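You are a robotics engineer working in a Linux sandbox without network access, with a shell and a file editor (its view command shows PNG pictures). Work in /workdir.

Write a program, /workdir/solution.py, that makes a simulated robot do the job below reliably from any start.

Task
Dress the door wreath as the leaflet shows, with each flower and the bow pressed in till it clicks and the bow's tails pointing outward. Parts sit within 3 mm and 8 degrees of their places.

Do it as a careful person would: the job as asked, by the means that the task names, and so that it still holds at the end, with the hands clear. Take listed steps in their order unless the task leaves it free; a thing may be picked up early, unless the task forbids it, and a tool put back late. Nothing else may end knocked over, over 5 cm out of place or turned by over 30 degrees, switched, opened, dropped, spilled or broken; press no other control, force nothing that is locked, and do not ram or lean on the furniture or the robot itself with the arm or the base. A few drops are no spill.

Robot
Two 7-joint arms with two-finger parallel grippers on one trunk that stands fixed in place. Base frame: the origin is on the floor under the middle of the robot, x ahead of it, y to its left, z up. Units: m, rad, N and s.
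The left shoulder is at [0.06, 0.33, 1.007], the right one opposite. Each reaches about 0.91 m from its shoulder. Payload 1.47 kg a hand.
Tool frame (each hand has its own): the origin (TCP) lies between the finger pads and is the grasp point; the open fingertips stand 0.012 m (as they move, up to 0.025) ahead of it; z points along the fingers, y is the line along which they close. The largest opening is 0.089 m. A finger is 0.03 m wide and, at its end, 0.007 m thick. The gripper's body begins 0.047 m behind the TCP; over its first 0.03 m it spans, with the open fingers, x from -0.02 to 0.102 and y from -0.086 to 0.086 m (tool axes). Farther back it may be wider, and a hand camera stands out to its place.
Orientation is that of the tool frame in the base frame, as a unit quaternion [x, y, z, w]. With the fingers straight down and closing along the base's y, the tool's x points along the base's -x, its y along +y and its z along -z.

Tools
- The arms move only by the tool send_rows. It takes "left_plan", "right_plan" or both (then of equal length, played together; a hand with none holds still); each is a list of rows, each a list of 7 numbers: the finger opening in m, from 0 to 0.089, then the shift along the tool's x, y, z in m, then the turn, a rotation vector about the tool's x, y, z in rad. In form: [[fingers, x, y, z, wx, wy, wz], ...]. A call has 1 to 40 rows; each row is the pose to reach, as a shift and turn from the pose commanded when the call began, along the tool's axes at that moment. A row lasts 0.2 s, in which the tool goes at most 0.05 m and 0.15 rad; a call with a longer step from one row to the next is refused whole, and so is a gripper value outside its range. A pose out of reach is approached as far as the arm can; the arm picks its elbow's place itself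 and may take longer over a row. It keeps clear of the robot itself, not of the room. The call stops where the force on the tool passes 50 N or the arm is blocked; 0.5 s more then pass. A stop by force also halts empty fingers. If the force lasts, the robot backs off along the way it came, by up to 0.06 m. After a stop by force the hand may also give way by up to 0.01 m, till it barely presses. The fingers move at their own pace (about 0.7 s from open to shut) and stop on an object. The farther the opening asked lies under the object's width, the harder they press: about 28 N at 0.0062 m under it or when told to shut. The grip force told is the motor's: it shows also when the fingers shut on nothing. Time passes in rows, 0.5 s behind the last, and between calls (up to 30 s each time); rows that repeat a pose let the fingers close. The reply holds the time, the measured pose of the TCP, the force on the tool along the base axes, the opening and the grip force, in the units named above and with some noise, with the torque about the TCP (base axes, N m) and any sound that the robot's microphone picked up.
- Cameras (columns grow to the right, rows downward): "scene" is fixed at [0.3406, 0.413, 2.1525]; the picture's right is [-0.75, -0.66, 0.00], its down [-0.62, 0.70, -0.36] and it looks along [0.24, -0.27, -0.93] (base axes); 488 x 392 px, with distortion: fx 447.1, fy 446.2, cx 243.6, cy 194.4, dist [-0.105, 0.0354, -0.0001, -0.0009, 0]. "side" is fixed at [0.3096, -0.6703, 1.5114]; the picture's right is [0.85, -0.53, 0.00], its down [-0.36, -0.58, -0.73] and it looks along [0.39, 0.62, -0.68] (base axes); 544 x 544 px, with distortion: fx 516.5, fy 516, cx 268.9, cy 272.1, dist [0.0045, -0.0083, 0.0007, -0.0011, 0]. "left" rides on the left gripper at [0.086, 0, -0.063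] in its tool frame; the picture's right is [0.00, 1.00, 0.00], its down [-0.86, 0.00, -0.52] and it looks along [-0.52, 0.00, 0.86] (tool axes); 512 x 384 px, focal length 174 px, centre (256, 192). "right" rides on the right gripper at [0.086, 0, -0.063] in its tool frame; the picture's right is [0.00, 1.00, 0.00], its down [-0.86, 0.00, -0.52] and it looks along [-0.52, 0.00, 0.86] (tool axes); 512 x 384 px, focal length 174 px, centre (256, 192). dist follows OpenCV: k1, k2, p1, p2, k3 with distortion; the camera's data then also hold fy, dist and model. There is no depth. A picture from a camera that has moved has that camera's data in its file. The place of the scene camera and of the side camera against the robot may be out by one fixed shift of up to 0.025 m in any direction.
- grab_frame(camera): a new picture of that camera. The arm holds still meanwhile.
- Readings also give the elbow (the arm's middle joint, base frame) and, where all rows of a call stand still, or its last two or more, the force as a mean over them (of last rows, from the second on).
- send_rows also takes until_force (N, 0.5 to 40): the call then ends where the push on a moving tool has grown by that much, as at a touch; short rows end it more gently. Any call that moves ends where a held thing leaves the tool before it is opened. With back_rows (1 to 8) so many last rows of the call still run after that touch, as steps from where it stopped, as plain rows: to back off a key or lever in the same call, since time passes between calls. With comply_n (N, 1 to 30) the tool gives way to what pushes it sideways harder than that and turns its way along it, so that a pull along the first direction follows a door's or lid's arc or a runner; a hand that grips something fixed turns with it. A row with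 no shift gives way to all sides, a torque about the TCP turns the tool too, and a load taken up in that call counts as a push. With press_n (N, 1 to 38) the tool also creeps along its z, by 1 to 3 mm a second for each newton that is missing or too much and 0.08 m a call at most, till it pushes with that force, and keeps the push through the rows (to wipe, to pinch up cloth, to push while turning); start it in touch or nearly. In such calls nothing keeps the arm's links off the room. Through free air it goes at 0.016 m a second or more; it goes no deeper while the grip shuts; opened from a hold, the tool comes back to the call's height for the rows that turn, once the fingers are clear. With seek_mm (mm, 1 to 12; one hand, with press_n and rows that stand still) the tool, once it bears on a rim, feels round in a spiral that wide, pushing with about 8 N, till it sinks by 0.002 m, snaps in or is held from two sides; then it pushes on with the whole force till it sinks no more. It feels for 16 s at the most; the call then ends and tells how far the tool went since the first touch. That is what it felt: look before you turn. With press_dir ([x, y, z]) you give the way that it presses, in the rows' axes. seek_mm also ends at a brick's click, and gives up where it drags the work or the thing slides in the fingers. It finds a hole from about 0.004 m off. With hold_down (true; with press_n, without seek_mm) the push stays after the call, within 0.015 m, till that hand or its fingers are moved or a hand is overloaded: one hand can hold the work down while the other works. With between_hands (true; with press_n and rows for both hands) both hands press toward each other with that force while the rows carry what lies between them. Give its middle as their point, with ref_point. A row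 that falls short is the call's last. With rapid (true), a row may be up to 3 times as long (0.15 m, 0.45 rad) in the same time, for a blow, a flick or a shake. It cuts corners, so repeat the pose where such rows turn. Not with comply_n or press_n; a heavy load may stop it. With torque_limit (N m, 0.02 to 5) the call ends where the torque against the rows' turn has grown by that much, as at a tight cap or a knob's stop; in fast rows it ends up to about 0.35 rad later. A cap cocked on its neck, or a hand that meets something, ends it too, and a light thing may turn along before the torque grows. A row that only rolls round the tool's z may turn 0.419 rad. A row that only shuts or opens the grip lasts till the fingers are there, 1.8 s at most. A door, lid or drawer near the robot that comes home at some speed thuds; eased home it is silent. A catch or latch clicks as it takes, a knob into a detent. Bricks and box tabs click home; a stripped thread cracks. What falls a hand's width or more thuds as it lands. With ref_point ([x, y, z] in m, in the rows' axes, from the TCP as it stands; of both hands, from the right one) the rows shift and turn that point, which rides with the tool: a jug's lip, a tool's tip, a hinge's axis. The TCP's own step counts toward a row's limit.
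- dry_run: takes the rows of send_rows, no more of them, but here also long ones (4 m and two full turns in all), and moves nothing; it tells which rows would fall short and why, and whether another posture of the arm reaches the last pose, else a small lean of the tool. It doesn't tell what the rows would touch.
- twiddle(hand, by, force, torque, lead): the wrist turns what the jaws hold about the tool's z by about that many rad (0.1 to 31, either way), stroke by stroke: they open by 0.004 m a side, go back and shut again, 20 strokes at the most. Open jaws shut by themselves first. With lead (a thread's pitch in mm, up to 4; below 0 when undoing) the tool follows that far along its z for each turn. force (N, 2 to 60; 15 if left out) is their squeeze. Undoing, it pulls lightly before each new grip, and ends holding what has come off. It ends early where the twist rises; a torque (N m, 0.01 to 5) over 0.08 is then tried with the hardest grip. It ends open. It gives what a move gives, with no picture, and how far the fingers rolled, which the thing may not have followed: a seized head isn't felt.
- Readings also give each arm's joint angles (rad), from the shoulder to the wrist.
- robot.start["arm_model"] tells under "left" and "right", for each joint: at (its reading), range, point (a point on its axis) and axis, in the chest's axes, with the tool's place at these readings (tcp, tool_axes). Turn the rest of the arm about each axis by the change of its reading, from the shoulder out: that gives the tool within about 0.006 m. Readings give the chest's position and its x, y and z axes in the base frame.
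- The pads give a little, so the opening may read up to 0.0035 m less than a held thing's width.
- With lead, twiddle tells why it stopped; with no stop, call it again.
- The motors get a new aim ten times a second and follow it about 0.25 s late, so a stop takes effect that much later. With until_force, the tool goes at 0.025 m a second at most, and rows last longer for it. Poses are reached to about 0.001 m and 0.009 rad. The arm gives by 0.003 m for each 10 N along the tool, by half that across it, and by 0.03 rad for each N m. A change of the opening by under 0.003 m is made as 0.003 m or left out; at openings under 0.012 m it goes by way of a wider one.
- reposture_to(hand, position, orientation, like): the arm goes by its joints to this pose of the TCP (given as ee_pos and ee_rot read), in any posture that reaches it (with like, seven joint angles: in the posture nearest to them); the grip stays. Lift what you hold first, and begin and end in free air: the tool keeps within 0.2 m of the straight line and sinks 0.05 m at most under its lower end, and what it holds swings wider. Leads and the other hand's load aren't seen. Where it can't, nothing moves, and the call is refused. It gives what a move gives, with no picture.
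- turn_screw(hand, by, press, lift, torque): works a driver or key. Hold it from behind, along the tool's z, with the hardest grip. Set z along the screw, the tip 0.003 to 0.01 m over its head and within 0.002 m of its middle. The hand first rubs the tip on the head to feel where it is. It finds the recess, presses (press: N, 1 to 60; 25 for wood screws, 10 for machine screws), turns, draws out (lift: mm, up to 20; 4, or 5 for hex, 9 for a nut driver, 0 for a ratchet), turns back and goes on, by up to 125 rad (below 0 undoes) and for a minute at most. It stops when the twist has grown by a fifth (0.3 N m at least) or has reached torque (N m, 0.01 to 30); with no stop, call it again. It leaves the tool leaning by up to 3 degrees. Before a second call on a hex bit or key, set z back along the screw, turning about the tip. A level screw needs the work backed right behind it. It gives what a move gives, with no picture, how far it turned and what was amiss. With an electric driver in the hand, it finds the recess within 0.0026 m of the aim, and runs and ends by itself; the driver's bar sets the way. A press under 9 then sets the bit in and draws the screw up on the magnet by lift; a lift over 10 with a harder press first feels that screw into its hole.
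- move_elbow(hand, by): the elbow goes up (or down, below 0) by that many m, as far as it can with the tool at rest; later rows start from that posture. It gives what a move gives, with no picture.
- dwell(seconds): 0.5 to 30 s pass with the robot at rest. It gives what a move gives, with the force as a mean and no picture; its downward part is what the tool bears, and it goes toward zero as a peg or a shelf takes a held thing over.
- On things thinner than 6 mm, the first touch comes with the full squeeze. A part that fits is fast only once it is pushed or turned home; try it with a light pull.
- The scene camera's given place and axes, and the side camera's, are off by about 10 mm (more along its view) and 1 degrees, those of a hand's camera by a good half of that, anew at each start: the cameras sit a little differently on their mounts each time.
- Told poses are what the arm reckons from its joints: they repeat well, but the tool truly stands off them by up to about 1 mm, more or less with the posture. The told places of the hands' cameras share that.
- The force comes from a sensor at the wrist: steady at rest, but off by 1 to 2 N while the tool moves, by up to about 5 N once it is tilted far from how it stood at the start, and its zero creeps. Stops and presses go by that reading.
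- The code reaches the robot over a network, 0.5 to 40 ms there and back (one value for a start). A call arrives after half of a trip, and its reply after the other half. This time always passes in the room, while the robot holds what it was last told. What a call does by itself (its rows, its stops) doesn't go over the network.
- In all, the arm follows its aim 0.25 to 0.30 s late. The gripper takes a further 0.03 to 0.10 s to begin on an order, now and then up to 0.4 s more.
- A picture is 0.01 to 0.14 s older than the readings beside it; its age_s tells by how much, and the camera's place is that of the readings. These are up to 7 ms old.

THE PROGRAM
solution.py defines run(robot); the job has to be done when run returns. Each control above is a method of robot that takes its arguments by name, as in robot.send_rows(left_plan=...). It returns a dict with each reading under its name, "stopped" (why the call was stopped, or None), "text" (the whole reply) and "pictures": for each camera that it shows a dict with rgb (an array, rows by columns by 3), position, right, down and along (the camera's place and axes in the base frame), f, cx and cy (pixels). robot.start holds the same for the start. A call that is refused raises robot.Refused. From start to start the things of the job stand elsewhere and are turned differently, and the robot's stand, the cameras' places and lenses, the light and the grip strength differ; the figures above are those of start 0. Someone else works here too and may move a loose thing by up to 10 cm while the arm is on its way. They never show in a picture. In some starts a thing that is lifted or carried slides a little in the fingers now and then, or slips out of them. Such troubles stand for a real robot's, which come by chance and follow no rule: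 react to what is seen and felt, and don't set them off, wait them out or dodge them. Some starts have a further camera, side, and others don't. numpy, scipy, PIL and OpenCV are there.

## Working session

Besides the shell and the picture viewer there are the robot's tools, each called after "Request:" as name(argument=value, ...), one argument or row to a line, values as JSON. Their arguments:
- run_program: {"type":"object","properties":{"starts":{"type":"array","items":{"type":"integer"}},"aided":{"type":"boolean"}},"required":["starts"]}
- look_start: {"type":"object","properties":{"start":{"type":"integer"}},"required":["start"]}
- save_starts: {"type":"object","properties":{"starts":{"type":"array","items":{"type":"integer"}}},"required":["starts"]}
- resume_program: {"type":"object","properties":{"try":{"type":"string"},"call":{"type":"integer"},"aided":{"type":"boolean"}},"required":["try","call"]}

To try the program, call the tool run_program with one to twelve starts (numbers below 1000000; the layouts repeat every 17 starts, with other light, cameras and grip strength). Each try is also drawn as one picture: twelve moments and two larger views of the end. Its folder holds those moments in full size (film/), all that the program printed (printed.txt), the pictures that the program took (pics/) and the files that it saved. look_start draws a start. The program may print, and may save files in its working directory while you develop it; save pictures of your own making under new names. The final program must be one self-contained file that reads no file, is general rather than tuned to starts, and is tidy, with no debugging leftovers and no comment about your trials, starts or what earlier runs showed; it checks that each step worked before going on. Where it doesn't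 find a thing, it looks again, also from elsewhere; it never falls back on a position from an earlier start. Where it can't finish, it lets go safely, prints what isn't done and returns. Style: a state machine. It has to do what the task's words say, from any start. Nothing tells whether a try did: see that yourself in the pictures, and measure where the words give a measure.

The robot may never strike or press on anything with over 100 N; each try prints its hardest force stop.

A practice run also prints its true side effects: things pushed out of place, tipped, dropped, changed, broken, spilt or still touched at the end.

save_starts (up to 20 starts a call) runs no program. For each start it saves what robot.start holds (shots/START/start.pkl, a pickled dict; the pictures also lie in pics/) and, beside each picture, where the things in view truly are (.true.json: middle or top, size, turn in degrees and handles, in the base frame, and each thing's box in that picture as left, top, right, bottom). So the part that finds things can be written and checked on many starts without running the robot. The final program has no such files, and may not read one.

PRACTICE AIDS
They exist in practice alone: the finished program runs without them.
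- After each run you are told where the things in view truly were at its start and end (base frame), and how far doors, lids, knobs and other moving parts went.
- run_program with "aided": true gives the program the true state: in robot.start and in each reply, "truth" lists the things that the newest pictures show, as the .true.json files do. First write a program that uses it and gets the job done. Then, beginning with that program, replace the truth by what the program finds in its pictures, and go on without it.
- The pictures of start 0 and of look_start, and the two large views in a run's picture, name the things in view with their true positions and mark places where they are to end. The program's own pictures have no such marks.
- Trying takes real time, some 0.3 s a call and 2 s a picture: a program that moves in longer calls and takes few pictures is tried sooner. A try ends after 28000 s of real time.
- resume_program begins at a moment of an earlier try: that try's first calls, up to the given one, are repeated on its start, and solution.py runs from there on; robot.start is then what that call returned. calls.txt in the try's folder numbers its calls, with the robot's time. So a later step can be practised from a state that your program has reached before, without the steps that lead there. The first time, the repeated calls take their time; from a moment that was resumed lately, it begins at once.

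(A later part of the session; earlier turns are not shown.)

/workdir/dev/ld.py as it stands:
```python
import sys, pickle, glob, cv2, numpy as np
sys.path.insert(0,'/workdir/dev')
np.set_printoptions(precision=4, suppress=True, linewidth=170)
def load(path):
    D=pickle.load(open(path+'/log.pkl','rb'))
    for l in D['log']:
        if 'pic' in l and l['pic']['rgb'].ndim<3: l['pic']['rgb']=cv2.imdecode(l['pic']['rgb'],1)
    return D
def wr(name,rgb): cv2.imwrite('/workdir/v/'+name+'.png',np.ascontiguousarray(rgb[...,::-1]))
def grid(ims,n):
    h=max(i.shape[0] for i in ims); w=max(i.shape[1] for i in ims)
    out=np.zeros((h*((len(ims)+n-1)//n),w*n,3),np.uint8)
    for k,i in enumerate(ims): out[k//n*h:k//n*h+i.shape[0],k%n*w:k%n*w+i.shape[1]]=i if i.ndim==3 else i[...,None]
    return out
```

```bash
cd /workdir && cat sol/80_job.py
```

```text
# ---------------------------------------------------------------------------- the job

# Places to look over the table from, as (x, y on the arm's side, z, twist and pitch in degrees).
SURVEYS = [
    [(0.50, 0.52, 1.0, 0, 40), (0.50, 0.28, 1.0, 0, 40), (0.50, 0.04, 1.0, 0, 40)],
    [(0.66, 0.60, 0.96, 0, 32), (0.68, 0.40, 0.96, 0, 32), (0.68, 0.20, 0.96, 0, 32), (0.52, 0.08, 0.96, 0, 25)],
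    [(0.50, 0.58, 0.94, 30, 20), (0.50, 0.40, 0.94, 0, 15), (0.50, 0.22, 0.94, 0, 15), (0.66, 0.06, 0.94, -40, 30)],
]
# Calibration pictures of the wreath: twist and pitch in degrees, distance, and how far short they aim.
CALIBRATION = [(0, 30, 0.24, 0), (65, 30, 0.2, 0.03), (40, 0, 0.2, 0.05), (-40, 0, 0.2, 0.05),
               (-65, 30, 0.2, 0.03), (0, 25, 0.17, 0.06), (0, 42, 0.2, 0.03)]
MOST_STATES = 70            # to go through for one part
GOOD_MATCH = 0.45
# Where to try a part round the measured place of its socket.
TAPS = [radius * heading(k * 2 * np.pi / count) for radius, count in ((0.0014, 6), (0.0028, 12)) for k in range(count)]


class State(Enum):
    PREPARE = auto()        # find the wreath and calibrate both hand cameras on it
    NEXT = auto()           # take the leaflet's next line
    SEARCH = auto()         # find a part of that kind
    INSPECT = auto()        # see from close by how it lies
    PICK = auto()
    MEASURE = auto()        # see with the other hand how it sits in the fingers
    STAGE = auto()          # lay it down in the wreath's middle, to take it in a better way
    INSERT = auto()
    CHECK = auto()          # see that it stands in its socket
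    ALIGN = auto()          # turn the bow's tails outward
    PRESS = auto()
    REVIEW = auto()         # look over the finished wreath
    RECOVER = auto()
    FINISH = auto()
    END = auto()


@dataclass
class Step:
    """A line of the leaflet, and how far the work on it has come."""
    kind: Kind
    socket: int
    spot: np.ndarray = None         # the rough place of its head
    part: np.ndarray = None         # its pose where it rests
    relief: Relief = None           # what is round it there
    held: np.ndarray = None         # its pose in the tool frame
    portrait: View = None           # the holder's picture of it when that pose was measured
    states: int = 0
    troubles: int = 0
    searches: int = 0
    stagings: int = 0
    measurings: int = 0             # since it was picked
    taps: int = 0
    alignings: int = 0
    pressings: int = 0
    clicks: int = None              # how many had been heard before it went in


class Job:
    def __init__(self, robot):
        self.link = Link(robot)
        self.arms = [Arm(self.link, "left"), Arm(self.link, "right")]
        self.wreaths = {}
        self.placed = []
        self.step = Step(*LEAFLET[0])
        self.overviews, self.visited, self.surveys = [], [], 0

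    def run(self):
        state = State.PREPARE
        while state is not State.END:
            self.step.states += 1
            if self.step.states > MOST_STATES:
                state = State.FINISH
            try:
                state = getattr(self, state.name.lower())()
            except Trouble as trouble:
                print(f"{self.step.kind.name}, {state.name.lower()}: {trouble}")
                self.step.troubles += 1
                state = State.RECOVER

    # ------------------------------------------------------------------------ helpers

    @property
    def wreath(self):
        return self.wreaths[self.arm]

    def other(self, arm):
        return self.arms[1 - self.arms.index(arm)]

    def take(self, arm):
        """Work with this arm, with the other one out of its way."""
        self.other(arm).park()
        self.arm = arm

    def taker(self, spot):
        """The arm that is best placed to take a part from this spot to the step's socket."""
        top = self.wreath.top(self.step.socket)
        return min(self.arms, key=lambda arm: apart(spot, arm.shoulder) + 0.3 * apart(top, arm.shoulder))

    def survey(self, arm, places):
        self.take(arm)
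        views = []
        for x, y, z, twist, pitch in places:
            arm.travel(arm.within_reach(pose([x, y * arm.sign, z], attitude(rad(twist) * arm.sign, rad(pitch)))), within=0.02)
            views.append(arm.look())
        return views

    def spots(self, views):
        """Loose parts of the wanted kind in these pictures."""
        kind = self.step.kind
        found = [entry for view in views for entry in spot_parts(view, kind, self.wreath.table)]
        taken = [(self.wreath.top(socket), other.radius + 0.008) for other, socket in self.placed
                 if other is not COLLAR or kind is COLLAR]
        return [(spot, clear) for spot, clear in found if all(apart(spot, top) > reach for top, reach in taken)]

    def close_up(self, target, back, side):
        arm, azimuth = self.arm, self.arm.azimuth(target)
        pitch = rad(np.interp(apart(target, arm.shoulder), [0.7, 0.85], [20, 42]))
        aim = target - back * heading(azimuth) + side * heading(azimuth + np.pi / 2)
        arm.travel(arm.viewpoint(aim, 0.15, attitude(azimuth, pitch), self.wreath.table + 0.11), within=0.01)
        return arm.look()

    def round_socket(self):
        return Relief(self.wreath.top(self.step.socket), self.wreath, self.placed)

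    def placings(self):
        step = self.step
        return plan_placings(self.arm, step.kind, step.held, self.arm.gap + 0.002, self.wreath, step.socket, self.round_socket())

    def can_place(self):
        """Whether the held part can go to its socket without being laid down and taken anew."""
        placings = self.placings()
        return bool(placings) and (placings[0].cost < DETOUR or self.step.stagings > 0)

    def clicked(self):
        return self.step.clicks is not None and self.link.clicks > self.step.clicks

    def beside(self):
        return [(kind, self.wreath.seated(kind, socket)) for kind, socket in self.placed]

    def stands_in_socket(self, kind, socket, part):
        head = kind.head[2] * UP
        off = carry(part, head) - carry(self.wreath.seated(kind, socket), head)
        return np.linalg.norm(off[:2]) < 0.005 and abs(off[2]) < 0.006 and tilt(part) < rad(15)

    def tails_error(self):
        return wrapped(self.wreath.outward(self.step.socket) - bearing(self.step.part[:3, 0]))

    def sight(self, placing):
        """The top of the step's socket, seen with the hand turned as it will be; follows any turn of the wreath."""
        arm, socket = self.arm, self.step.socket
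        lifted = moved(placing.tool, 0.045 * UP)
        slant = np.clip(attitude_angles(lifted[:3, :3])[1], rad(-5), rad(20))
        line = lifted[:3, :3] @ [-np.sin(slant), 0, np.cos(slant)]
        span = self.wreath.top(socket) - carry(lifted, CAMERA_MOUNT[:3, 3])
        arm.travel(arm.within_reach(moved(lifted, span - line * span[2] / line[2]), 0.004), within=0.01)
        view = arm.look()
        filled = [socket for kind, socket in self.placed if kind is not COLLAR]
        rough = align_sockets(view, self.wreath, np.setdiff1d(np.arange(SOCKETS), filled), 0, 0.2, 0)
        top = sight_socket(view, rough.top(socket), 0.004)
        if top is None:
            raise Trouble("its socket is not to be seen")
        change = wrapped(bearing(top - self.wreath.centre) - self.wreath.outward(socket))
        for wreath in self.wreaths.values():
            wreath.angle += change
        return top

    def rise(self, height=APPROACH):
        self.arm.move(self.arm.within_reach(moved(self.arm.pose, height * UP), 0.0005), step=0.012, within=np.inf)

    def let_go(self):
        self.arm.set_gap(self.arm.gap + 0.002 + RELEASE)
        self.step.held = None
        self.rise()

    def seize(self, grasps):
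        """Take the part by the first of these grasps that the arm can do; False if the part has gone."""
        arm, step = self.arm, self.step
        for grasp in grasps[:4]:
            if arm.get_to(grasp.above(), grasp.tool):
                break
        else:
            raise Trouble("there is no way to take it")
        arm.set_gap(grasp.opening)
        if Window(arm.look(), step.kind, carry(step.part, step.kind.head)).overlap(step.part) < 0.3:
            raise Trouble("it is no longer where it was seen")
        arm.move(grasp.above(), within=0.001)
        if arm.feel(grasp.tool):
            if arm.miss(grasp.tool) > 0.0035:
                raise Trouble("the fingers met something on the way down")
            arm.move(moved(arm.pose, 0.001 * UP))
        if not arm.grip(grasp.hold):
            arm.set_gap(grasp.opening)
            raise Trouble("the fingers did not get hold of it")
        step.held, step.measurings = np.linalg.inv(arm.pose) @ step.part, 0

    def lower(self, mouth, depth):
        """Try the held part in its socket from this pose; tell whether it went in, else lift it off."""
        arm = self.arm
        arm.move(moved(mouth, 0.004 * UP), step=0.01, within=0.0005)
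        free = np.array(arm.read("contact_force"))
        for _ in range(4):
            touched = mouth[2, 3] - arm.pose[2, 3] < 0.003 and arm.feel(moved(mouth, -0.0035 * UP), 3.0, 0.0004)
            touched = touched or arm.feel(moved(mouth, -depth * UP), 3.1, 0.0008)
            sunk = mouth[2, 3] - arm.pose[2, 3]
            if not touched:
                return True
            push = (arm.read("contact_force") - free) * [1, 1, 0]
            if sunk < 0 or np.linalg.norm(push) < 0.6:
                break
            mouth = moved(mouth, 0.0006 * unit(push))       # it binds: give way
        if sunk > 0.0055 and not self.has_slid(0.6):
            return True
        arm.move(moved(arm.pose, (sunk + 0.004) * UP), step=0.003)
        return False

    def has_slid(self, least_likeness):
        step = self.step
        return likeness(step.kind, step.held, step.portrait, self.arm.look()) < least_likeness

    def lay_down(self):
        """Lay the held part in the wreath's middle, turned so that it can be taken well."""
        arm, step = self.arm, self.step
        spot = self.wreath.centre - 0.02 * heading(arm.azimuth(self.wreath.centre))
        spot[2] = self.wreath.table + PLATE_HEIGHT
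        relief = Relief(spot, self.wreath, self.placed)

        def whole_cost(setdown):
            cost, _, resting = setdown
            again = best_grasps(self.taker(spot), step.kind, resting, relief, self.wreath, step.socket, self.round_socket())
            return cost + (again[0][0] if again else 3 * DETOUR)

        for _, tool, resting in sorted(plan_setdowns(arm, step.kind, step.held, arm.gap, spot, relief), key=whole_cost)[:4]:
            if arm.get_to(moved(tool, 0.02 * UP), tool):
                arm.feel(moved(tool, -0.002 * UP), step=0.001)
                self.let_go()
                step.spot = carry(resting, step.kind.head)
                return
        raise Trouble("there is no way to lay it down")

    # ------------------------------------------------------------------------ states

    def prepare(self):
        for arm in self.arms:
            if arm in self.wreaths:
                continue
            views = self.survey(arm, SURVEYS[self.step.troubles % len(SURVEYS)])
            rough = next(filter(None, map(find_wreath, reversed(views))), None)
            if rough is None:
                raise Trouble("the wreath is not to be seen")
            azimuth, shots, offsets = arm.azimuth(rough.centre), [], []
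            for twist, pitch, distance, short in CALIBRATION:
                aim, rotation = rough.centre - short * heading(azimuth), attitude(azimuth + rad(twist), rad(pitch))
                arm.travel(arm.viewpoint(aim, distance, rotation, NOMINAL_TABLE + 0.1), within=0.02)
                shots.append(arm.look())
                offsets.append(arm.pose[:3, 3] - shots[-1].told[:3, 3])
            arm.told_offset = np.mean(offsets, axis=0)
            wreath = calibrate(arm, shots, rough)
            if wreath is None:
                raise Trouble("the sockets are not clear in the pictures")
            self.wreaths[arm] = wreath
            self.overviews += views
        return State.NEXT

    def next(self):
        left = [line for line in LEAFLET if line not in self.placed]
        if not left:
            return State.REVIEW
        self.step = Step(*left[0])
        return State.SEARCH

    def search(self):
        step = self.step
        side = np.sign(np.sin(self.wreath.outward(step.socket) + 0.1))

        def far_side(spot):
            return (spot[1] - self.wreath.centre[1]) * side < -0.1

        while True:
            spots = [(spot, clear - far_side(spot)) for spot, clear in self.spots(self.overviews)
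                     if all(kind is not step.kind or apart(spot, place) > 0.03 for kind, place in self.visited)]
            if spots:
                step.spot, merit = max(spots, key=lambda entry: entry[1])
                if not far_side(step.spot) or step.searches:
                    self.visited.append((step.kind, step.spot))
                    return State.INSPECT
            if step.searches > 2 * len(SURVEYS):
                return State.FINISH
            places = SURVEYS[step.searches % len(SURVEYS)]
            step.searches += 1
            self.overviews = [view for arm in sorted(self.arms, key=lambda arm: arm.sign * side) for view in self.survey(arm, places)]
            self.visited = []

    def inspect(self):
        step = self.step
        self.take(self.taker(step.spot))
        self.arm.set_gap(OPEN)
        views = [self.close_up(step.spot, 0.07, 0)]
        near = [(clear - 5 * apart(spot, step.spot), spot) for spot, clear in self.spots(views) if apart(spot, step.spot) < 0.14]
        if near:
            step.spot = max(near, key=lambda entry: entry[0])[1]
        views += [self.close_up(step.spot, 0, side) for side in (0.07, -0.07)]
        fit = fit_resting(views, step.kind, step.spot, self.beside())
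        if fit.overlaps().min() < GOOD_MATCH:
            near = [spot for spot, _ in self.spots(views[-1:]) if 0.015 < apart(spot, step.spot) < 0.14]
            step.spot = min(near, key=lambda spot: apart(spot, step.spot), default=None)
            raise Trouble("the close pictures do not show it")
        step.part, step.spot = fit.part, carry(fit.part, step.kind.head)
        if self.stands_in_socket(step.kind, step.socket, step.part):
            return State.CHECK
        self.visited.append((step.kind, step.spot))
        step.relief = Relief(step.spot, self.wreath, self.placed)
        step.relief.add_seen(views, step.kind, step.part)
        return State.PICK

    def pick(self):
        step = self.step
        ranked = best_grasps(self.arm, step.kind, step.part, step.relief, self.wreath, step.socket, self.round_socket())
        self.seize([grasp for _, grasp in ranked])
        self.rise()
        return State.MEASURE if self.can_place() else State.STAGE

    def measure(self):
        arm, watcher, step = self.arm, self.other(self.arm), self.step
        step.measurings += 1
        if step.measurings > 4:
            return State.STAGE
        station = np.array([self.wreath.centre[0] - 0.12, 0.1 * arm.sign, self.wreath.table + 0.146])
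        sight, dip = rad(70) * arm.sign, rad(22)
        eye = station - 0.15 * (np.cos(dip) * heading(sight) - np.sin(dip) * UP)
        rotation = attitude(sight, rad(61))
        raised = dip * (step.kind is not COLLAR)
        shots = []
        for turned in (attitude(sight, np.clip(stem_pitch(step.held) - raised, -rad(20), rad(20))),
                       attitude(sight - arm.sign * np.pi / 2, rad(15), -arm.sign * raised)):
            arm.travel(pose(station - turned @ carry(step.held, step.kind.head), turned))
            if not shots:
                watcher.set_gap(0)
                watcher.travel(pose(eye - rotation @ CAMERA_MOUNT[:3, 3], rotation), within=0.01)
                step.portrait = arm.look()
                shots.append((step.portrait, step.portrait.tool))
            shots.append((watcher.look(), moved(arm.pose, self.wreaths[watcher].centre - self.wreath.centre)))
        held, overlaps = fit_held(step.kind, step.held, arm.gap, shots)
        watcher.park()
        if np.median(overlaps) > GOOD_MATCH:
            step.held = held
        if overlaps[1:].min() < GOOD_MATCH:
            raise Trouble("it is not clear how it sits in the fingers")
        return State.INSERT if self.can_place() else State.STAGE

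    def stage(self):
        self.step.stagings += 1
        self.lay_down()
        return State.INSPECT

    def insert(self):
        arm, step = self.arm, self.step
        error = self.sight(self.placings()[0]) - self.wreath.top(step.socket)
        for placing in self.placings()[:4]:
            mouth = moved(placing.tool, error)
            if arm.get_to(moved(mouth, 0.025 * UP), moved(mouth, -placing.depth * UP)):
                break
        else:
            raise Trouble("there is no way to its socket")
        arm.move(moved(mouth, 0.01 * UP), step=0.01)
        before, step.portrait = step.portrait, arm.look()
        if likeness(step.kind, step.held, before, step.portrait) < 0.35:
            raise Trouble("it has slid in the fingers on the way")
        step.clicks, offset = self.link.clicks, np.zeros(3)
        for _ in range(7):
            if self.lower(moved(mouth, offset), placing.depth):
                self.let_go()
                step.spot = carry(self.wreath.seated(step.kind, step.socket), step.kind.head)
                return State.CHECK
            if self.has_slid(0.75):
                raise Trouble("it has slid in the fingers at the socket")
            offset = TAPS[step.taps % len(TAPS)]
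            step.taps += 1
        raise Trouble("it did not go into its socket")

    def check(self):
        step = self.step
        self.arm.set_gap(OPEN)
        views = [self.close_up(step.spot, 0.02, side) for side in (0.05, -0.05)]
        fit = fit_resting(views, step.kind, step.spot, self.beside(), tilting=False)
        if fit.overlaps().min() < GOOD_MATCH or not self.stands_in_socket(step.kind, step.socket, fit.part):
            raise Trouble("it does not stand in its socket")
        step.part = fit.part
        if step.kind is BOW and abs(self.tails_error()) > rad(6 if step.pressings or step.alignings > 1 else 3):
            return State.ALIGN
        if step.kind is COLLAR or self.clicked():
            self.placed.append((step.kind, step.socket))
            return State.NEXT
        return State.PRESS

    def align(self):
        arm, step = self.arm, self.step
        relief, stem = self.round_socket(), pose(step.part[:3, 3])
        step.alignings += 1
        turns = np.array([stem @ pose(rotation=turn(UP * angle)) @ np.linalg.inv(stem)
                          for angle in np.linspace(0, self.tails_error(), 13)])

        def cost(grasp):
            tools = turns @ grasp.tool
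            positions, rotations = tools[:, :3, 3], tools[:, :3, :3]
            points = hand_points(grasp.hold.width, grasp.hold.width + RELEASE)
            blocked = relief.clearance(positions, rotations, points).min() < 0.001
            return np.inf if blocked else grasp.cost + reach_cost(arm, positions, rotations, APPROACH).max()

        ranked = sorted(((cost(grasp), grasp) for grasp in plan_grasps(arm, BOW, step.part, relief)), key=lambda entry: entry[0])
        self.seize([grasp for cost, grasp in ranked if np.isfinite(cost)])
        arm.move(*(turns @ arm.pose))
        self.let_go()
        return State.CHECK

    def press(self):
        arm, step = self.arm, self.step
        top = carry(self.wreath.seated(step.kind, step.socket), step.kind.height * UP)
        top[:2] = step.part[:2, 3]
        twist = self.wreath.angle if step.kind is BOW else arm.azimuth(top)      # between the bow's loops
        for pitch in rad(np.arange(0, 56, 5)):
            rotation = attitude(twist, pitch)
            lowest = rotation @ [-0.011 * (pitch > 0), 0, fingertip(0) - 0.004] - 0.004 * UP
            touch = pose(top - lowest, rotation)
            if arm.slack(touch[:3, 3] - 0.015 * UP, rotation[:, 2]) > 0.008:
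                break
        arm.set_gap(0)
        if not arm.get_to(moved(touch, 0.008 * UP), moved(touch, -0.01 * UP)):
            raise Trouble("there is no way to press it")
        if step.clicks is None:
            step.clicks = self.link.clicks
        step.pressings += 1
        for force in (17, 20, 24) if step.kind is BOW else (8, 11, 14):
            touched = arm.feel(moved(touch, -0.018 * UP), force, 0.001)
            arm.move(moved(touch, 0.006 * UP), step=0.01)
            if self.clicked() or not touched:
                break
        if not self.clicked():
            raise Trouble("it did not click")
        if step.kind is BOW:
            return State.CHECK
        self.placed.append((step.kind, step.socket))
        return State.NEXT

    def review(self):
        self.arm.set_gap(OPEN)
        view = self.close_up(self.wreath.centre + 0.08 * UP, 0.02, 0)
        for kind, socket in self.placed:
            if kind is not COLLAR:
                head = carry(self.wreath.seated(kind, socket), kind.head)
                if not any(apart(spot, head) < 0.015 for spot, _ in spot_parts(view, kind, head[2] - 0.026)):
                    print(f"The last look does not show the {kind.name} on socket {socket} clearly.")
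        return State.FINISH

    def recover(self):
        if len(self.wreaths) < len(self.arms):
            return State.PREPARE
        step = self.step
        if (step.kind, step.socket) in self.placed:
            return State.FINISH
        if step.held is not None and not self.arm.holds():
            step.spot = carry(self.arm.pose @ step.held, step.kind.head)
            step.spot[2], step.held = self.wreath.table + 0.025, None
        self.other(self.arm).park()
        self.rise()
        if step.held is not None:
            return State.MEASURE
        if self.clicked():          # it is fast now, and pulling at it would lift the wreath
            return State.CHECK
        return State.SEARCH if step.spot is None else State.INSPECT

    def finish(self):
        tasks = [self.other(self.arm).park, self.arm.park]
        if self.step.held is not None and self.arm.holds():
            tasks.insert(1, self.lay_down)
        for task in tasks:
            try:
                task()
            except Trouble as trouble:
                print(f"While withdrawing: {trouble}")
        left = [f"{kind.name} on socket {socket}" for kind, socket in LEAFLET if (kind, socket) not in self.placed]
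        print("Not done: " + ", ".join(left) if left else "The wreath is dressed.")
        return State.END


def run(robot):
    Job(robot).run()
```

```bash
cd /workdir && cat dev/tail_log.py dev/brief.py dev/off.py dev/v19.py; ls runs | tail -30; ls dev
```

```text
# ---- dev logging
import pickle, time, traceback
np.set_printoptions(precision=4, suppress=True, linewidth=200)
LOG=[]; CUR={'state':'','job':None,'truth':[]}
def _t():
    return f"[{CUR['job'].link.reading['time_s']:.0f}]"
def _ang(T): return np.degrees(attitude_angles(T[:3,:3])).round().astype(int)
def _truth(kind,near):
    T=[t for t in CUR['truth'] or [] if all(w in t['name'] for w in kind.name.split())]
    return min(T,key=lambda t:np.linalg.norm(np.array(t['centre'])-near)) if T else None
def _cmp(kind,part):
    c=carry(part,[0.013*(kind is BOW),0,kind.height/2]); t=_truth(kind,c)
    s=f"at {c.round(3)} tilt {np.degrees(tilt(part)):.0f}"
    if t and np.linalg.norm(c-t['centre'])<0.05:
        s+=f" | err {((c-t['centre'])*1000).round(1)} true tilt {t['tilt']}"
        if kind is BOW: s+=f" yawerr {np.degrees(wrapped(bearing(part[:3,0])-rad(t['yaw']-90))):.1f}"
    return s
def _look(self):
    r=self.link.robot.grab_frame(camera=self.side); pic=r['pictures'][self.side]; CUR['truth']=r.get('truth')
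    v=View(pic,self); v.n=len(LOG); v.truth=r.get('truth'); p=dict(pic); p['rgb']=cv2.imencode('.png',pic['rgb'])[1] if KEEP else None
    j=CUR['job']
    LOG.append(dict(tag=CUR['state'],side=self.side,pic=p,tool=self.pose,gap=self.gap,truth=r.get('truth'),kind=j.step.kind.name,socket=j.step.socket,time=self.link.reading['time_s']))
    return v
Arm.look=_look
FITS=[]
_fr=fit_resting
def fit_resting(views,kind,guess,beside,tilting=True):
    f=_fr(views,kind,guess,beside,tilting); CUR['truth']=views[-1].truth; q=f.overlaps().min()
    FITS.append(dict(what='rest',views=[v.n for v in views],kind=kind.name,guess=guess,part=f.part,q=q,state=CUR['state'],beside=[(k.name,p) for k,p in beside],tilting=tilting))
    print(f"   fit #{views[0].n} q{q:.2f}",_cmp(kind,f.part)); return f
_fh=fit_held
def fit_held(kind,expected,gap,shots):
    P,q=_fh(kind,expected,gap,shots); own=shots[0][0]; CUR['truth']=own.truth or shots[1][0].truth
    FITS.append(dict(what='held',own=own.n,others=[(v.n,T) for v,T in shots[1:]],kind=kind.name,expected=expected,part=P,q=q.min(),gap=gap))
    print(f"   held #{own.n} q{[round(float(x),2) for x in q]} foot moved {((P-expected)[:3,3]*1000).round(1)} turned {np.degrees(swing(expected[:3,2],P[:3,2])).round()}",_cmp(kind,own.tool@P)); return P,q
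_lk=likeness
def likeness(*a):
    r=_lk(*a); print(f"   like {r:.2f}"); return r
_feel=Arm.feel
def _f(self,goal,force=2.0,step=0.004):
    F0=np.array(self.read('contact_force')); r=_feel(self,goal,force,step)
    print(f"   feel {force} {r} {_ang(goal)} left {((self.pose-goal)[:3,3]*1000).round(1)} dF {(self.read('contact_force')-F0).round(1)}", (self.link.reading['stopped'] or '')[:150] if VERBOSE else ''); return r
Arm.feel=_f
_grip=Arm.grip
def _g(self,hold):
    r=_grip(self,hold); print(f"   grip {r} w{hold.width} asked {self.asked_gap:.4f} gap {self.gap} f {self.grip_force}"); return r
Arm.grip=_g
_rep=Arm.reposture
def _r(self,goal,*a):
    J=np.round(self.read('joint angles'),1); r=_rep(self,goal,*a)
    if not r or np.allclose(a[0],EASY_POSTURES[0]): print('   reposture',self.side,r,goal[:3,3].round(2),_ang(goal),J)
    return r
_unw=Arm.unwind
def _u(self):
    J=self.joints.round(1); _unw(self); print('   unwind',self.side,J,self.joints.round(1))
Arm.unwind=_u
Arm.reposture=_r
_send=Link.send
def _s(self,**o):
    r=_send(self,**o)
    for l in r['text'].split('\n'):
        if 'heard' in l: print('   ',_t(),l[:100])
    if r['stopped'] and 'until_force' not in o: print('   STOP',_t(),r['stopped'][:200])
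    return r
Link.send=_s
_sight=Job.sight
def _si(self,placing):
    b=self.wreath.top(self.step.socket); r=_sight(self,placing); print('   socket',r.round(4),'moved',((r-b)*1000).round(1)); return r
Job.sight=_si
def _wrap(name):
    f=getattr(Job,name)
    def g(self):
        CUR['state']=name
        if name=='search': print(_t(),'==',self.step.kind.name,self.step.socket)
        elif name!='next': print(' ',_t(),name,self.arm.side[0])
        if name=='next' and len(self.placed)>=LIMIT: return State.FINISH
        return f(self)
    setattr(Job,name,g)
for _st in State:
    if _st is not State.END: _wrap(_st.name.lower())
KEEP=True; VERBOSE=True; LIMIT=99
def run(robot):
    j=CUR['job']=Job(robot); t0=time.time()
    try: j.run()
    except Exception: traceback.print_exc(); print(traceback.format_exc())
    print(' '*2500)
    print('real',round(time.time()-t0),'pictures',len(LOG))
    pickle.dump(dict(log=LOG,fits=FITS,cal={a.side:(a.mount,a.told_offset,j.wreaths[a].centre,j.wreaths[a].angle,j.wreaths[a].radius) for a in j.arms if a in j.wreaths}),open('log.pkl','wb'))
import sys,re,glob
# one line per part
for p in sys.argv[1:]:
  for f in sorted(glob.glob(f'/workdir/runs/{p}*/printed.txt')):
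    print('#',f.split('/')[-2]); out=''
    for l in open(f):
        l=l.rstrip(); x=l.strip()
        if not x: continue
        if '==' in l: print(out); out=l.replace('== ','')+': '
        elif x.startswith('fit'): m=re.search(r'q(\S+).*?tilt (\d+)',x); out+=f"f{m[1][1:]}"+(f"t{m[2]}" if m[2]!='0' else '')+(' y'+x.split('yawerr ')[1] if 'yawerr' in x else '')+' '
        elif x.startswith('held'): q=eval(re.search(r'q(\[.*?\])',x)[1]); out+=f"h{min(q):.2f} ".replace('0.','.')
        elif x.startswith(('feel 1.5','feel 3.0')): out+='x' if 'True' in x else '-'
        elif x.startswith(('feel 2.5','feel 3.1')): out+='X' if 'True' in x else 'o '
        elif x.startswith('like'): out+='L'+x[6:8]+x[8]+' '
        elif re.match(r'feel \d\d? ',x): out+='p'+x.split()[1]+' '
        elif x.startswith('unwind'): out+='U '
        elif x.startswith('feel 2.0'): out+='T ' if 'True' in x else ''
        elif x.startswith('grip'): out+=f"g{float(x.split()[-1]):.0f} "
        elif x.startswith('reposture'): out+='R ' if 'True' in x else 'R! '
        elif 'heard' in x: out+=x.split('heard:')[1].strip()[:8]+' '
        elif x.startswith('STOP'): out+='<'+x[5:60]+'> '
        elif re.match(r'\[\d+\] (stage|align|review)',x): out+=x.split()[1].upper()+' '
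        elif not l.startswith(' '): out+='{'+(l.split(', ',1)[-1] if not l.startswith('Not') else l)[:48]+'} '
    print(out[:700])
import sys; sys.path[:0]=['/workdir','/workdir/dev']
from ld import *
import types, glob
s=types.ModuleType('s'); sys.modules['s']=s
exec(compile(''.join(open(f).read() for f in sorted(glob.glob('/workdir/sol/*.py'))),'sol','exec'),s.__dict__)
RUNS=['runs/010_start19']+[f'runs/011_start{n}' for n in (18,20,21,23,24,25,27,31)]
class FakeArm(s.Arm):
    def __init__(a,side):
        a.side=side; a.sign=1 if side=='left' else -1; a.shoulder=np.array([0.06,0.33*a.sign,1.007]); a.mount=s.CAMERA_MOUNT; a._g=0.089; a.told_offset=np.zeros(3); a.asked_gap=0.089
    gap=property(lambda a:a._g)
def views(D):
    arms={h:FakeArm(h) for h in ('left','right')}
    for l in D['log']:
        if 'pic' in l:
            a=arms[l['side']]; a._g=l['gap']; l['view']=s.View(l['pic'],a)
    return arms
def u8(x): return np.clip(x*210,0,255).astype(np.uint8)
def kind_of(name):
    for k,n in [(s.COLLAR,'collar'),(s.DAISY,'daisy'),(s.BOW,'bow'),(s.YELLOW,'yellow'),(s.RED,'red'),(s.PINK,'pink'),(s.PURPLE,'purple')]:
        if n in name: return k
def calibrated(r):
    C=pickle.load(open('/workdir/dev/cal.pkl','rb')); D=load(r); arms=views(D); D['w']={}
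    for h,a in arms.items(): a.mount,a.told_offset,c,an,ra=C[r,h]; D['w'][h]=s.Wreath(c,an,ra)
    D['arms']=arms; return D
def groups(D):
    G={}
    for l in D['log']:
        if l['tag'][0]=='part': G.setdefault((l['tag'][1],tuple(l['tag'][2]),l['tag'][3],l['tag'][4]),[]).append(l['view'])
    return G
def overlay(w,part,z=2):
    im=cv2.resize(u8(w.rgb*(0.6+0.4*w.weight)),None,fx=z,fy=z,interpolation=cv2.INTER_CUBIC); d=w.draw(part)
    for c in range(d.shape[2]):
        m=(cv2.resize(d[...,c],None,fx=z,fy=z)>0.5).astype(np.uint8); cv2.drawContours(im,cv2.findContours(m,cv2.RETR_LIST,cv2.CHAIN_APPROX_NONE)[0],-1,[(0,255,255),(255,0,255),(255,255,0)][c],1)
    return im
def loadrun(r):
    D=load(r if r.startswith('runs') else glob.glob(f'/workdir/runs/{r}*')[0]); arms=views(D); D['w']={}
    for h,(m,o,c,an,ra) in D['cal'].items(): a=arms[h]; a.mount,a.told_offset=m,o; D['w'][h]=s.Wreath(c,an,ra)
    D['arms']=arms; D['V']=[l['view'] for l in D['log']]; return D
def kindn(n): return [k for k in s.KINDS if k.name==n][0]
def shots_of(D,f): own=D['V'][f['own']]; return [(own,own.tool)]+[(D['V'][n],T) for n,T in f['others']]
def heldfit(D,f,part=None):
    k=kindn(f['kind']); shots=shots_of(D,f); fr=[s.on_fingers(v,T,f['gap'],k) for v,T in shots]
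    P=np.linalg.inv(fr[0])@shots[0][1]@(f['part'] if part is None else part); head=s.carry(P,k.head)
    return s.Fit([s.Window(v,k,head,T,stem_only=k is not s.COLLAR and n>0) for n,((v,_),T) in enumerate(zip(shots,fr))],P)
def restfit(D,f):
    k=kindn(f['kind']); head=s.carry(f['part'],k.head)
    return s.Fit([s.Window(D['V'][n],k,head,beside=[(kindn(a),p) for a,p in f.get('beside',[])]) for n in f['views']],f['part'])
def overlay(w,part,z=2):
    im=cv2.resize(u8(w.rgb*(0.6+0.4*w.weight[...,-1:])),None,fx=z,fy=z,interpolation=cv2.INTER_CUBIC); d=w.draw(part)
    for c in range(d.shape[2]):
        m=(cv2.resize(d[...,c],None,fx=z,fy=z)>0.5).astype(np.uint8); cv2.drawContours(im,cv2.findContours(m,cv2.RETR_LIST,cv2.CHAIN_APPROX_NONE)[0],-1,[(0,255,255),(255,0,255),(255,255,0)][c],1)
    return im
def showfit(F,z=2): return [overlay(w,F.part,z) for w in F.windows]
def tr(D,n,k,near):
    T=[t for t in D['log'][n]['truth'] or [] if all(w in t['name'] for w in k.name.split())]
    T=[t for t in T if np.linalg.norm(np.array(t['centre'])-near)<0.05]
    return min(T,key=lambda t:np.linalg.norm(np.array(t['centre'])-near)) if T else None

def cmp(D,n,k,part):
    c=s.carry(part,[0.013*(k is s.BOW),0,k.height/2]); t=tr(D,n,k,c); o=f"tilt {np.degrees(s.tilt(part)):.0f}"
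    if t:
        o+=f" ({t['tilt']}) err {((c-t['centre'])*1000).round(1)}"
        if k is s.BOW: o+=f" yaw {np.degrees(s.wrapped(s.bearing(part[:3,0])-s.rad(t['yaw']-90))):.1f}"
    return o
import sys; sys.path[:0]=['/workdir/dev']
import pickle,glob,numpy as np
from scipy.spatial.transform import Rotation as R
np.set_printoptions(precision=4, suppress=True, linewidth=170)
import off
for p in sys.argv[1:]:
  for r in sorted(glob.glob(f'/workdir/runs/{p}*')):
    D=pickle.load(open(r+'/log.pkl','rb'))
    for h,(m,o,c,an,ra) in D['cal'].items():
        d=np.linalg.inv(off.s.CAMERA_MOUNT)@m
        print(r[-6:],h[0],(c*1000).round(1),'ang %.3f R %.1f'%(an,ra*1000),'mount',(d[:3,3]*1000).round(1),np.degrees(R.from_matrix(d[:3,:3]).as_rotvec()).round(1),'told',(o*1000).round(1))
013_start21
013_start24
013_start25
013_start27
014_start25
015_start18
016_start17
016_start18
016_start20
016_start22
016_start25
016_start28
017_start17
018_start25
019_start25
020_start25
021_start17
021_start20
021_start22
021_start28
022_start34
022_start35
022_start36
022_start37
022_start38
022_start39
022_start40
022_start41
023_start28
023_start34
base.py
brief.py
cal.pkl
cal0.py
dist.py
e1.py
e2.py
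e3.py
e4.py
e5.py
e6.py
e_bow.py
e_flip.py
e_flip2.py
e_flip3.py
e_post.py
fing.py
fits.pkl
geo.py
kin.py
kin0.py
ld.py
off.py
t_cal.py
t_cal2.py
t_cal3.py
t_fit.py
t_plan.py
t_shape.py
t_show.py
tail_collect.py
tail_log.py
v1.py
v10.py
v11.py
v12.pkl
v12.py
v13.py
v14.py
v15.py
v16.py
v17.py
v18.py
v19.py
v2.py
v20.py
v21.py
v22.py
v3.py
v4.py
v5.py
v6.py
v7.py
v8.pkl
v8.py
v9.py
```

```bash
cd /workdir && python dev/brief.py 022 | cut -c1-400; python dev/v19.py 022 021 016
```

```text
# 022_start34
R 
[73] collar 1: R f.86 T g16 h.72 R L.58 xL.87 xL.86 xL.90 -o f.78 
[167] collar 4: f.87 g19 h.67 R L.54 x-o f.79 
[235] collar 11: f.85 g16 h.80 L.49 -o f.79 
[303] collar 8: f.86 g18 h.74 L.61 xL.92 xL.89 xL.87 xL.94 xL.93 -o f.79 
[404] yellow gerbera 11: f.93 g6 h.71 L.70 -o f.89 snap p8 
[479] red gerbera 8: f.95 g10 h.71 L.67 -o f.95 snap p8 
[557] yellow gerbera 1: f.92 g8 h.71 R L.76 -o f.89 {check: it does not stand in its socket} f.88 f.89 {check: it does not stand in its socket} f.88 f.89 {check: it does not stand in its socket} f.88 f.89 {check: it does not stand in its socket} f.89 f.89 {check: it does not stand in its socket} f.88 f.89 {check: it does not stand in its socket} f.88 f.89 {check: it does not stand in its socket} f
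[768] red gerbera 4: f.94 g8 h.66 R L.80 -XL.93 f.95 snap p8 
[845] pink rose 2: f.86 g5 h.74 R L.68 -Xo f.88 {check: it does not stand in its socket} f.86t33 g8 h.82 R L.69 -XL.91 f.88 {check: it does not stand in its socket} f.84t40 g15 h.40 thud R {measure: it is not clear how it sits in the fing} h.77 R {insert: its socket is not to be seen} h.74 R {insert: its socket is not to be seen} h.70 R {insert: its socket is not to be seen} STAGE T f.86t62 g13 h.
# 022_start35
R R 
[74] collar 1: f.84 g17 h.63 L.68 -o f.78 
[144] collar 4: f.84 g18 h.65 L.55 xL.94 xL.90 xL.90 -o f.78 
[228] collar 11: f.81 g19 h.63 L.53 -o f.77 
[294] collar 8: f.83 g27 h.77 L.49 -o f.78 
[358] yellow gerbera 11: f.94 T <[383] stopped in row 3 (right hand): the held thing lef> g8 h.78 L.65 -o f.89 snap p8 
[436] red gerbera 8: f.95 g11 h.76 L.79 -o f.94 snap p8 
[512] yellow gerbera 1: f.94 g17 h.47 L.83 x-o f.91 snap p8 
[592] red gerbera 4: f.93 g10 h.38 {measure: it is not clear how it sits in the fing} h.42 {measure: it is not clear how it sits in the fing} h.40 {measure: it is not clear how it sits in the fing} h.42 {measure: it is not clear how it sits in the fing} STAGE T R f.91t46 g13 h.39 {measure: it is not clear how it sits in the fing} h.39 {measure: it is not clear how it sits in the fing} h.38 {measur
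# 022_start36
R R 
[72] collar 1: f.86 g17 h.68 L.53 -o f.79 
[144] collar 4: f.88 T g17 h.64 L.54 -o f.80 
[207] collar 11: f.84 g16 h.78 L.67 -o f.76 
[274] collar 8: f.84 g18 h.72 L.66 -o f.78 
[340] yellow gerbera 11: f.93 g7 h.86 L.74 -o f.89 snap p8 
[413] red gerbera 8: f.95 g8 h.78 L.77 x-o f.95 snap p8 
[489] yellow gerbera 1: f.95 g7 h.74 R L.73 -o f.90 snap p8 
[566] red gerbera 4: f.95 g8 h.75 R L.84 -o f.95 snap p8 
[643] pink rose 2: f.90t62 g7 R! R U h.65 R L.77 -o f.90 snap p8 
[735] purple rose 5: f.85t61 T g8 h.73 R L.75 x-X-o f.87 snap p8 
[822] pink rose 10: f.89t60 g8 h.81 L.78 -o f.85 snap p8 
[902] purple rose 7: f.85t61 g7 R h.81 R L.58 -o f.86 snap p8 
[985] daisy 12: f.91t6 g8 h.86 R L.73 -o f.87 snap p8 
[1062] daisy 9: f.89 g6 h.83 R L.82 -o f.90 snap p8 
[1138] daisy 0: f.95 T g9 h.80 R L.64 -o f.94 snap p8 
[1219] daisy 3: f.77t47 g8 h.82 R L.76 xL.99 xL.99 xx-o f.95 snap p8 
[1320] bow 6: f.91 y-0.1 g8 h.85 R L.47 xx-o f.89 y0.3 ALIGN g6 f.88 y0.5 snap p17 f.88 y0.6 REVIEW {The wreath is dressed.} {real 1704 pictures 215} 
# 022_start37
R 
[74] collar 1: R f.88 g17 h.68 R L.62 -o f.79 
[148] collar 4: f.87 g18 h.67 R L.47 -o f.81 
[214] collar 11: f.88 g18 h.74 L.55 -o f.79 
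[283] collar 8: f.87 g18 h.72 L.57 -o f.80 
[347] yellow gerbera 11: f.95 T g13 h.83 L.59 -o f.88 snap p8 
[424] red gerbera 8: f.95 g10 h.78 L.70 -o f.95 snap p8 
[498] yellow gerbera 1: f.92 g8 h.63 <[547] stopped in row 4 (left hand): the held thing left> {insert: stopped in row 4 (left hand): the held t} f.89 f.88 snap p8 
[571] red gerbera 4: f.94 g10 h.62 L.76 -o f.95 snap p8 
[647] pink rose 2: f.85t61 g9 R h.59 L.58 -o f.84 snap p8 
[733] purple rose 5: f.87t61 g6 h.69 L.80 -o f.84 snap p8 
[812] pink rose 10: f.85t60 g9 STAGE T f.83t63 g5 h.71 L.46 -o f.83 snap p8 
[942] purple rose 7: f.88t63 g7 R h.74 L.50 -o f.82 snap p8 
[1029] daisy 12: f.59t39 <[1054] stopped in row 3 (right hand): the held thing le> g9 R h.88 L.62 -o f.91 snap p8 
[1111] daisy 9: f.91 g11 h.84 L.75 -o f.93 snap p8 
[1188] daisy 0: f.89 g9 h.74 L.77 -o f.95 snap p8 
[1266] daisy 3: f.88 g9 h.73 L.78 -o f.90 snap p8 
[1340] bow 6: f.90 y-0.2 g10 h.74 R L.76 -o f.89 y0.5 snap p17 f.89 y0.4 REVIEW {The wreath is dressed.} {real 1667 pictures 216} 
# 022_start38
R 
[73] collar 1: f.87 T g18 h.71 L.53 -o f.79 
[146] collar 4: f.88 g16 h.65 L.44 -o f.79 
[207] collar 11: f.85 g17 h.77 L.72 -o f.76 
[274] collar 8: f.85 g19 h.75 L.72 xL.95 xL.94 xL.92 -o f.78 
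[355] yellow gerbera 11: f.94 g10 h.78 L.75 -o f.89 snap p8 
[431] red gerbera 8: f.93 g7 h.56 L.04 {insert: it has slid in the fingers on the way} h.86 L.71 -o f.95 snap p8 
[531] yellow gerbera 1: f.93 g10 h.60 R L.76 -o f.89 snap p8 
[608] red gerbera 4: f.96t4 g8 h.63 R L.81 -o f.95 snap p8 
[684] pink rose 2: f.86t59 g6 R! U h.63 R L.57 -o R f.86 snap p8 
[777] purple rose 5: f.83 g8 h.67 R L.81 -o f.85 snap p8 
[855] pink rose 10: f.85t60 g6 h.81 R L.63 -o f.86 snap p8 
[943] purple rose 7: f.87t61 g10 h.75 R L.25 {insert: it has slid in the fingers on the way} h.79 R L.35 xL.96 xL.95 xL.96 xL.93 -o f.88 snap p8 
[1076] daisy 12: f.90 T g9 h.87 R L.71 -o f.89 snap p8 
[1151] daisy 9: f.87 g8 h.86 R L.84 -o f.91 snap p8 
[1229] daisy 0: f.92 g7 h.75 R L.68 x-o f.92 snap p8 
[1308] daisy 3: f.93 g8 h.69 R L.62 -o f.94 snap p8 
[1383] bow 6: f.91 y0.3 g8 h.80 R L.54 -o f.89 y-0.9 ALIGN g8 f.88 y0.1 snap p17 f.89 y0.0 REVIEW {The wreath is dressed.} {real 1817 pictures 230} 
# 022_start39
R 
[74] collar 1: R f.88 g15 {pick: the fingers did not get hold of it} f.88 <[131] stopped in row 3 (left hand): the held thing left> g18 h.69 R L.54 -o f.77 
[176] collar 4: f.87 g17 h.52 R R L.60 -o R f.79 
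[248] collar 11: f.85 g17 h.76 R L.45 -o f.78 
[316] collar 8: f.86 g17 h.71 R L.70 -o f.78 
[382] yellow gerbera 11: f.94 g6 h.79 R L.65 -o f.89 snap p8 
[459] red gerbera 8: f.94 g5 h.82 R L.72 -o f.95 snap p8 
[536] yellow gerbera 1: f.95 g6 h.74 R L.78 -o f.88 snap p8 
[614] red gerbera 4: f.95 g7 h.72 R L.77 xL.98 xx-o f.95 snap p8 
[705] pink rose 2: f.77t63 g12 h.66 R L.63 -o f.89 snap p8 
[790] purple rose 5: f.79 g5 h.73 R L.79 -o f.88 snap p8 
[870] pink rose 10: f.88 g5 h.76 L.60 -o f.86 snap p8 
[951] purple rose 7: f.89t62 g5 h.78 L.72 -o f.86 snap p8 
[1031] daisy 12: f.92t8 g8 h.85 L.48 -o f.90 snap p8 
[1108] daisy 9: f.91 g8 h.86 L.80 -o f.95 snap p8 
[1186] daisy 0: f.89 g7 R h.75 L.77 -o f.90 snap p8 
[1265] daisy 3: f.88 T g8 h.75 R L.90 -o f.90 snap p8 
[1347] bow 6: f.92 y-0.4 g9 h.80 L.48 -o f.90 y-0.2 ALIGN g6 f.90 y-0.1 snap p17 f.90 y-0.1 REVIEW {The wreath is dressed.} {real 1702 pictures 218} 
# 022_start40
R 
[72] collar 1: f.88 g17 h.71 L.53 -o f.80 
[141] collar 4: f.87 g18 h.64 L.69 -o f.81 
[204] collar 11: f.88 g18 h.74 L.62 -o f.78 
[270] collar 8: f.88 g18 h.70 R L.53 -o f.78 
[334] yellow gerbera 11: f.93t9 g11 h.79 L.73 -o f.89 snap p8 
[407] red gerbera 8: f.95 g10 h.81 L.81 -o f.95 snap p8 
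[482] yellow gerbera 1: f.94 <[506] stopped in row 3 (left hand): the held thing left> g8 h.86 L.78 -o f.90 snap p8 
[559] red gerbera 4: f.96 g8 h.72 L.73 -o f.95 snap p8 
[634] pink rose 2: f.89t61 g6 h.78 R! U L.38 -o f.84 snap p8 
[721] purple rose 5: f.88t62 g9 h.77 L.41 xL.92 xL.91 -XL.89 f.83 snap p8 
[814] pink rose 10: f.87t61 g10 h.73 L.90 -o f.86 snap p8 
[900] purple rose 7: f.89t63 g6 R! R U h.77 R L.77 -o f.84 snap p8 
[993] daisy 12: f.87 g10 h.90 R L.62 -o f.91 snap p8 
[1071] daisy 9: f.92 g10 h.85 R L.89 -o f.93 snap p8 
[1147] daisy 0: f.92 T <[1173] stopped in row 3 (left hand): the held thing lef> g11 h.84 R L.74 -o f.93 snap p8 
[1228] daisy 3: f.94 g10 h.86 R L.86 -o f.95 snap p8 
[1303] bow 6: f.90 y-0.1 g8 h.76 R L.69 -o f.89 y0.0 snap p17 f.89 y0.1 REVIEW {The wreath is dressed.} {real 1675 pictures 213} 
# 022_start41
R R 
[75] collar 1: f.87 g18 h.73 L.58 -o f.80 
[148] collar 4: f.88 g18 h.73 L.65 -o f.79 
[211] collar 11: f.86 g18 h.79 L.49 -o f.78 
[280] collar 8: f.86 g17 h.78 L.60 -o f.79 
[344] yellow gerbera 11: f.95 <[365] stopped in row 3 (right hand): the held thing lef> g8 h.86 L.73 -o f.90 snap p8 
[419] red gerbera 8: f.95 g5 h.86 L.77 -o f.95 snap p8 
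[496] yellow gerbera 1: f.94 g6 h.84 L.79 -o f.91 snap p8 
[576] red gerbera 4: f.95 g5 h.78 L.79 -o f.95 snap p8 
[650] pink rose 2: f.90t54 g4 h.80 R L.59 -o f.85 snap p8 
[736] purple rose 5: f.83t62 g6 h.81 L.55 -o f.85 snap p8 
[811] pink rose 10: f.87t61 g10 h.84 R R! U L.55 -o f.87 {check: it does not stand in its socket} f.87 f.86 R snap p8 
[920] purple rose 7: f.83 g13 h.78 R L.73 -o f.83 snap p8 
[1002] daisy 12: f.94 T g13 h.86 R L.71 -o f.93 snap p8 
[1079] daisy 9: f.83t51 g7 h.83 R L.79 -o f.96 snap p8 
[1159] daisy 0: f.95 <[1183] stopped in row 3 (left hand): the held thing lef> g7 h.87 R L.76 -o f.95 snap p8 
[1239] daisy 3: f.94 g7 h.88 R L.85 -o f.94 snap p8 
[1317] bow 6: f.92 y-0.4 g7 h.80 R L.20 {insert: it has slid in the fingers on the way} h.76 R L.18 {insert: it has slid in the fingers on the way} h.78 R L.17 {insert: it has slid in the fingers on the way} h.78 R L.16 {insert: it has slid in the fingers on the way} STAGE T f.90t32 y0.1 g8 h.85 L.31 {insert: it has slid in the fingers on the way} h.87 L.23 {insert: it has slid in the fingers on t
tart34 l [679.4  53.1 762.6] ang 0.019 R 120.0 mount [-7.  -3.2 -0.2] [0.1 0.2 0.3] told [-0.4  0.9 -0.9]
tart34 r [679.9  50.1 766.9] ang 0.019 R 120.0 mount [ 3.6  2.4 -8.1] [-0.3  0.2  0.7] told [-0.1  0.7 -0.1]
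tart35 l [679.8 150.  766.9] ang -0.004 R 120.0 mount [ 6.3 -1.6 -7.8] [ 0.7  0.1 -0.1] told [-0.   0.9 -1. ]
tart35 r [679.6 149.8 766.9] ang -0.002 R 120.0 mount [0.7 0.1 6.4] [ 0.1  0.1 -0. ] told [ 0.3  0.7 -0.2]
tart36 l [680.2 -49.9 766.9] ang -0.029 R 120.0 mount [ 0.4 -4.2  5. ] [ 0.6  0.3 -0.3] told [-0.4 -0.8 -0.9]
tart36 r [679.8 -50.4 766.7] ang -0.031 R 120.0 mount [ 4.3  0.7 12.7] [-0.4 -0.2  0.3] told [-0.8 -0.5 -0.1]
tart37 l [679.9  49.8 766.6] ang -0.007 R 120.0 mount [-0.9 -1.1 -3.8] [ 0.4  0.3 -0.4] told [ 0.5 -0.2 -0.9]
tart37 r [680.2  49.8 766.7] ang -0.008 R 120.0 mount [-0.3  2.9  0.8] [ 0.1  0.1 -0.7] told [ 0.4 -0.6 -0. ]
tart38 l [680.6 -50.1 766.6] ang -0.022 R 120.0 mount [-3.  -1.8  8.8] [-0.   0.3  0.6] told [-0.9 -0.5 -1.2]
tart38 r [679.6 -50.1 766.6] ang -0.023 R 120.0 mount [ 0.8 -2.5 -9.2] [ 0.5  0.3 -0. ] told [-0.9  0.  -0.1]
tart39 l [679.9 -50.  766.7] ang 0.002 R 120.0 mount [-3.2 -0.7  0.8] [0.1 0.1 0.3] told [ 0.7 -0.  -1. ]
tart39 r [679.3 -50.6 767. ] ang 0.003 R 120.0 mount [ 1.1  8.6 -3.1] [-0.7  0.2  0.7] told [-0.2 -0.8  0.1]
tart40 l [680.3  49.2 766.9] ang 0.002 R 120.0 mount [ 6.4  5.5 -0.7] [0.2 0.  0.5] told [ 0.4  0.6 -1. ]
tart40 r [679.6  49.9 766.6] ang 0.002 R 120.0 mount [-2.4 -5.4  7.2] [-0.2 -0.3  0.4] told [ 0.5  0.4 -0.2]
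tart41 l [679.7  49.7 767. ] ang -0.014 R 120.0 mount [ 3.5  0.2 -4.3] [ 0.3 -0.4 -0.2] told [-0.4  1.  -1.1]
tart41 r [679.1  50.4 766.7] ang -0.014 R 120.0 mount [-2.2 -0.9  4.2] [ 0.9 -0.1 -0.1] told [ 0.   1.1 -0.1]
tart17 l [678.8  49.2 766.2] ang -0.000 R 120.0 mount [ 0.1  0.1 -2.7] [ 0.3 -0.2 -0. ] told [ 0.4  0.9 -1.1]
tart17 r [680.   49.6 768.2] ang 0.004 R 120.0 mount [ 5.   5.  -3.5] [ 0.4  0.6 -0.3] told [ 0.9  0.7 -0.2]
tart20 l [679.9  50.8 766.3] ang -0.001 R 120.0 mount [ 0.8 -1.5  4.9] [ 0.2  0.1 -0.5] told [ 0.7  0.4 -1. ]
tart20 r [679.6  50.1 767.2] ang 0.000 R 120.0 mount [ 4.5  2.8 -9.2] [ 0.   0.  -0.3] told [ 0.6 -0.  -0.1]
tart22 l [679.2 -49.8 767.2] ang 0.000 R 120.0 mount [-2.2  1.5  6.4] [-0.2 -0.3 -0.3] told [-0.6  0.6 -0.9]
tart22 r [679.4 -49.8 765.7] ang 0.004 R 120.0 mount [ -1.1   1.1 -11.3] [-0.5 -0.3  0.3] told [-0.3  0.7 -0.2]
tart28 l [680.3  49.8 768.1] ang 0.001 R 120.0 mount [1.4 0.8 0.1] [ 0.2 -0.6 -0. ] told [ 0.   1.1 -1.3]
tart28 r [680.6  47.2 766.7] ang -0.008 R 120.0 mount [ 4.9 -2.1 -2. ] [-0.2 -0.2 -0.3] told [ 0.4  0.8 -0. ]
tart17 l [678.8  49.2 766.2] ang -0.003 R 120.1 mount [ 0.1  0.2 -2.7] [ 0.3 -0.2 -0. ] told [ 0.6  1.  -1. ]
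tart17 r [679.8  49.3 768.7] ang 0.002 R 119.2 mount [ 4.9  5.1 -2.6] [ 0.5  0.6 -0.3] told [ 0.8  0.5 -0.1]
tart18 l [678.6 149.2 766.6] ang -0.003 R 120.0 mount [ 1.4  2.  -4.8] [ 0.4  0.2 -0.2] told [ 0.8 -0.1 -1. ]
tart18 r [679.8 149.5 766.4] ang -0.005 R 120.0 mount [-3.5  5.8  4.2] [ 0.4 -0.7 -0.1] told [ 0.4 -0.6 -0. ]
tart20 l [679.9  50.8 766.6] ang 0.004 R 120.0 mount [ 0.7 -1.4  4.6] [ 0.2  0.1 -0.5] told [ 0.7  0.4 -0.9]
tart20 r [679.7  50.2 766.9] ang 0.004 R 120.0 mount [ 4.4  2.8 -8.9] [ 0.   0.  -0.3] told [ 0.6 -0.   0. ]
tart22 l [679.  -50.  767.4] ang 0.001 R 120.0 mount [-2.   1.4  6.2] [-0.3 -0.3 -0.2] told [-0.6  0.5 -1. ]
tart22 r [679.2 -49.9 765.7] ang 0.007 R 120.0 mount [ -1.2   1.1 -11.2] [-0.5 -0.3  0.3] told [-0.2  0.6 -0. ]
tart25 l [679.5 -50.  766.2] ang 0.003 R 120.2 mount [ 2.6 -1.7 -3.2] [0.  0.2 0.3] told [-0.7 -0.1 -0.9]
tart25 r [678.6 -50.4 765.7] ang 0.009 R 120.0 mount [-2.6  1.  -0.4] [-0.1  0.5 -0.4] told [-0.4  0.2 -0.2]
tart28 l [680.2  49.7 767.8] ang -0.004 R 120.1 mount [1.6 0.8 0.3] [ 0.2 -0.6  0.1] told [ 0.1  1.1 -1.2]
```

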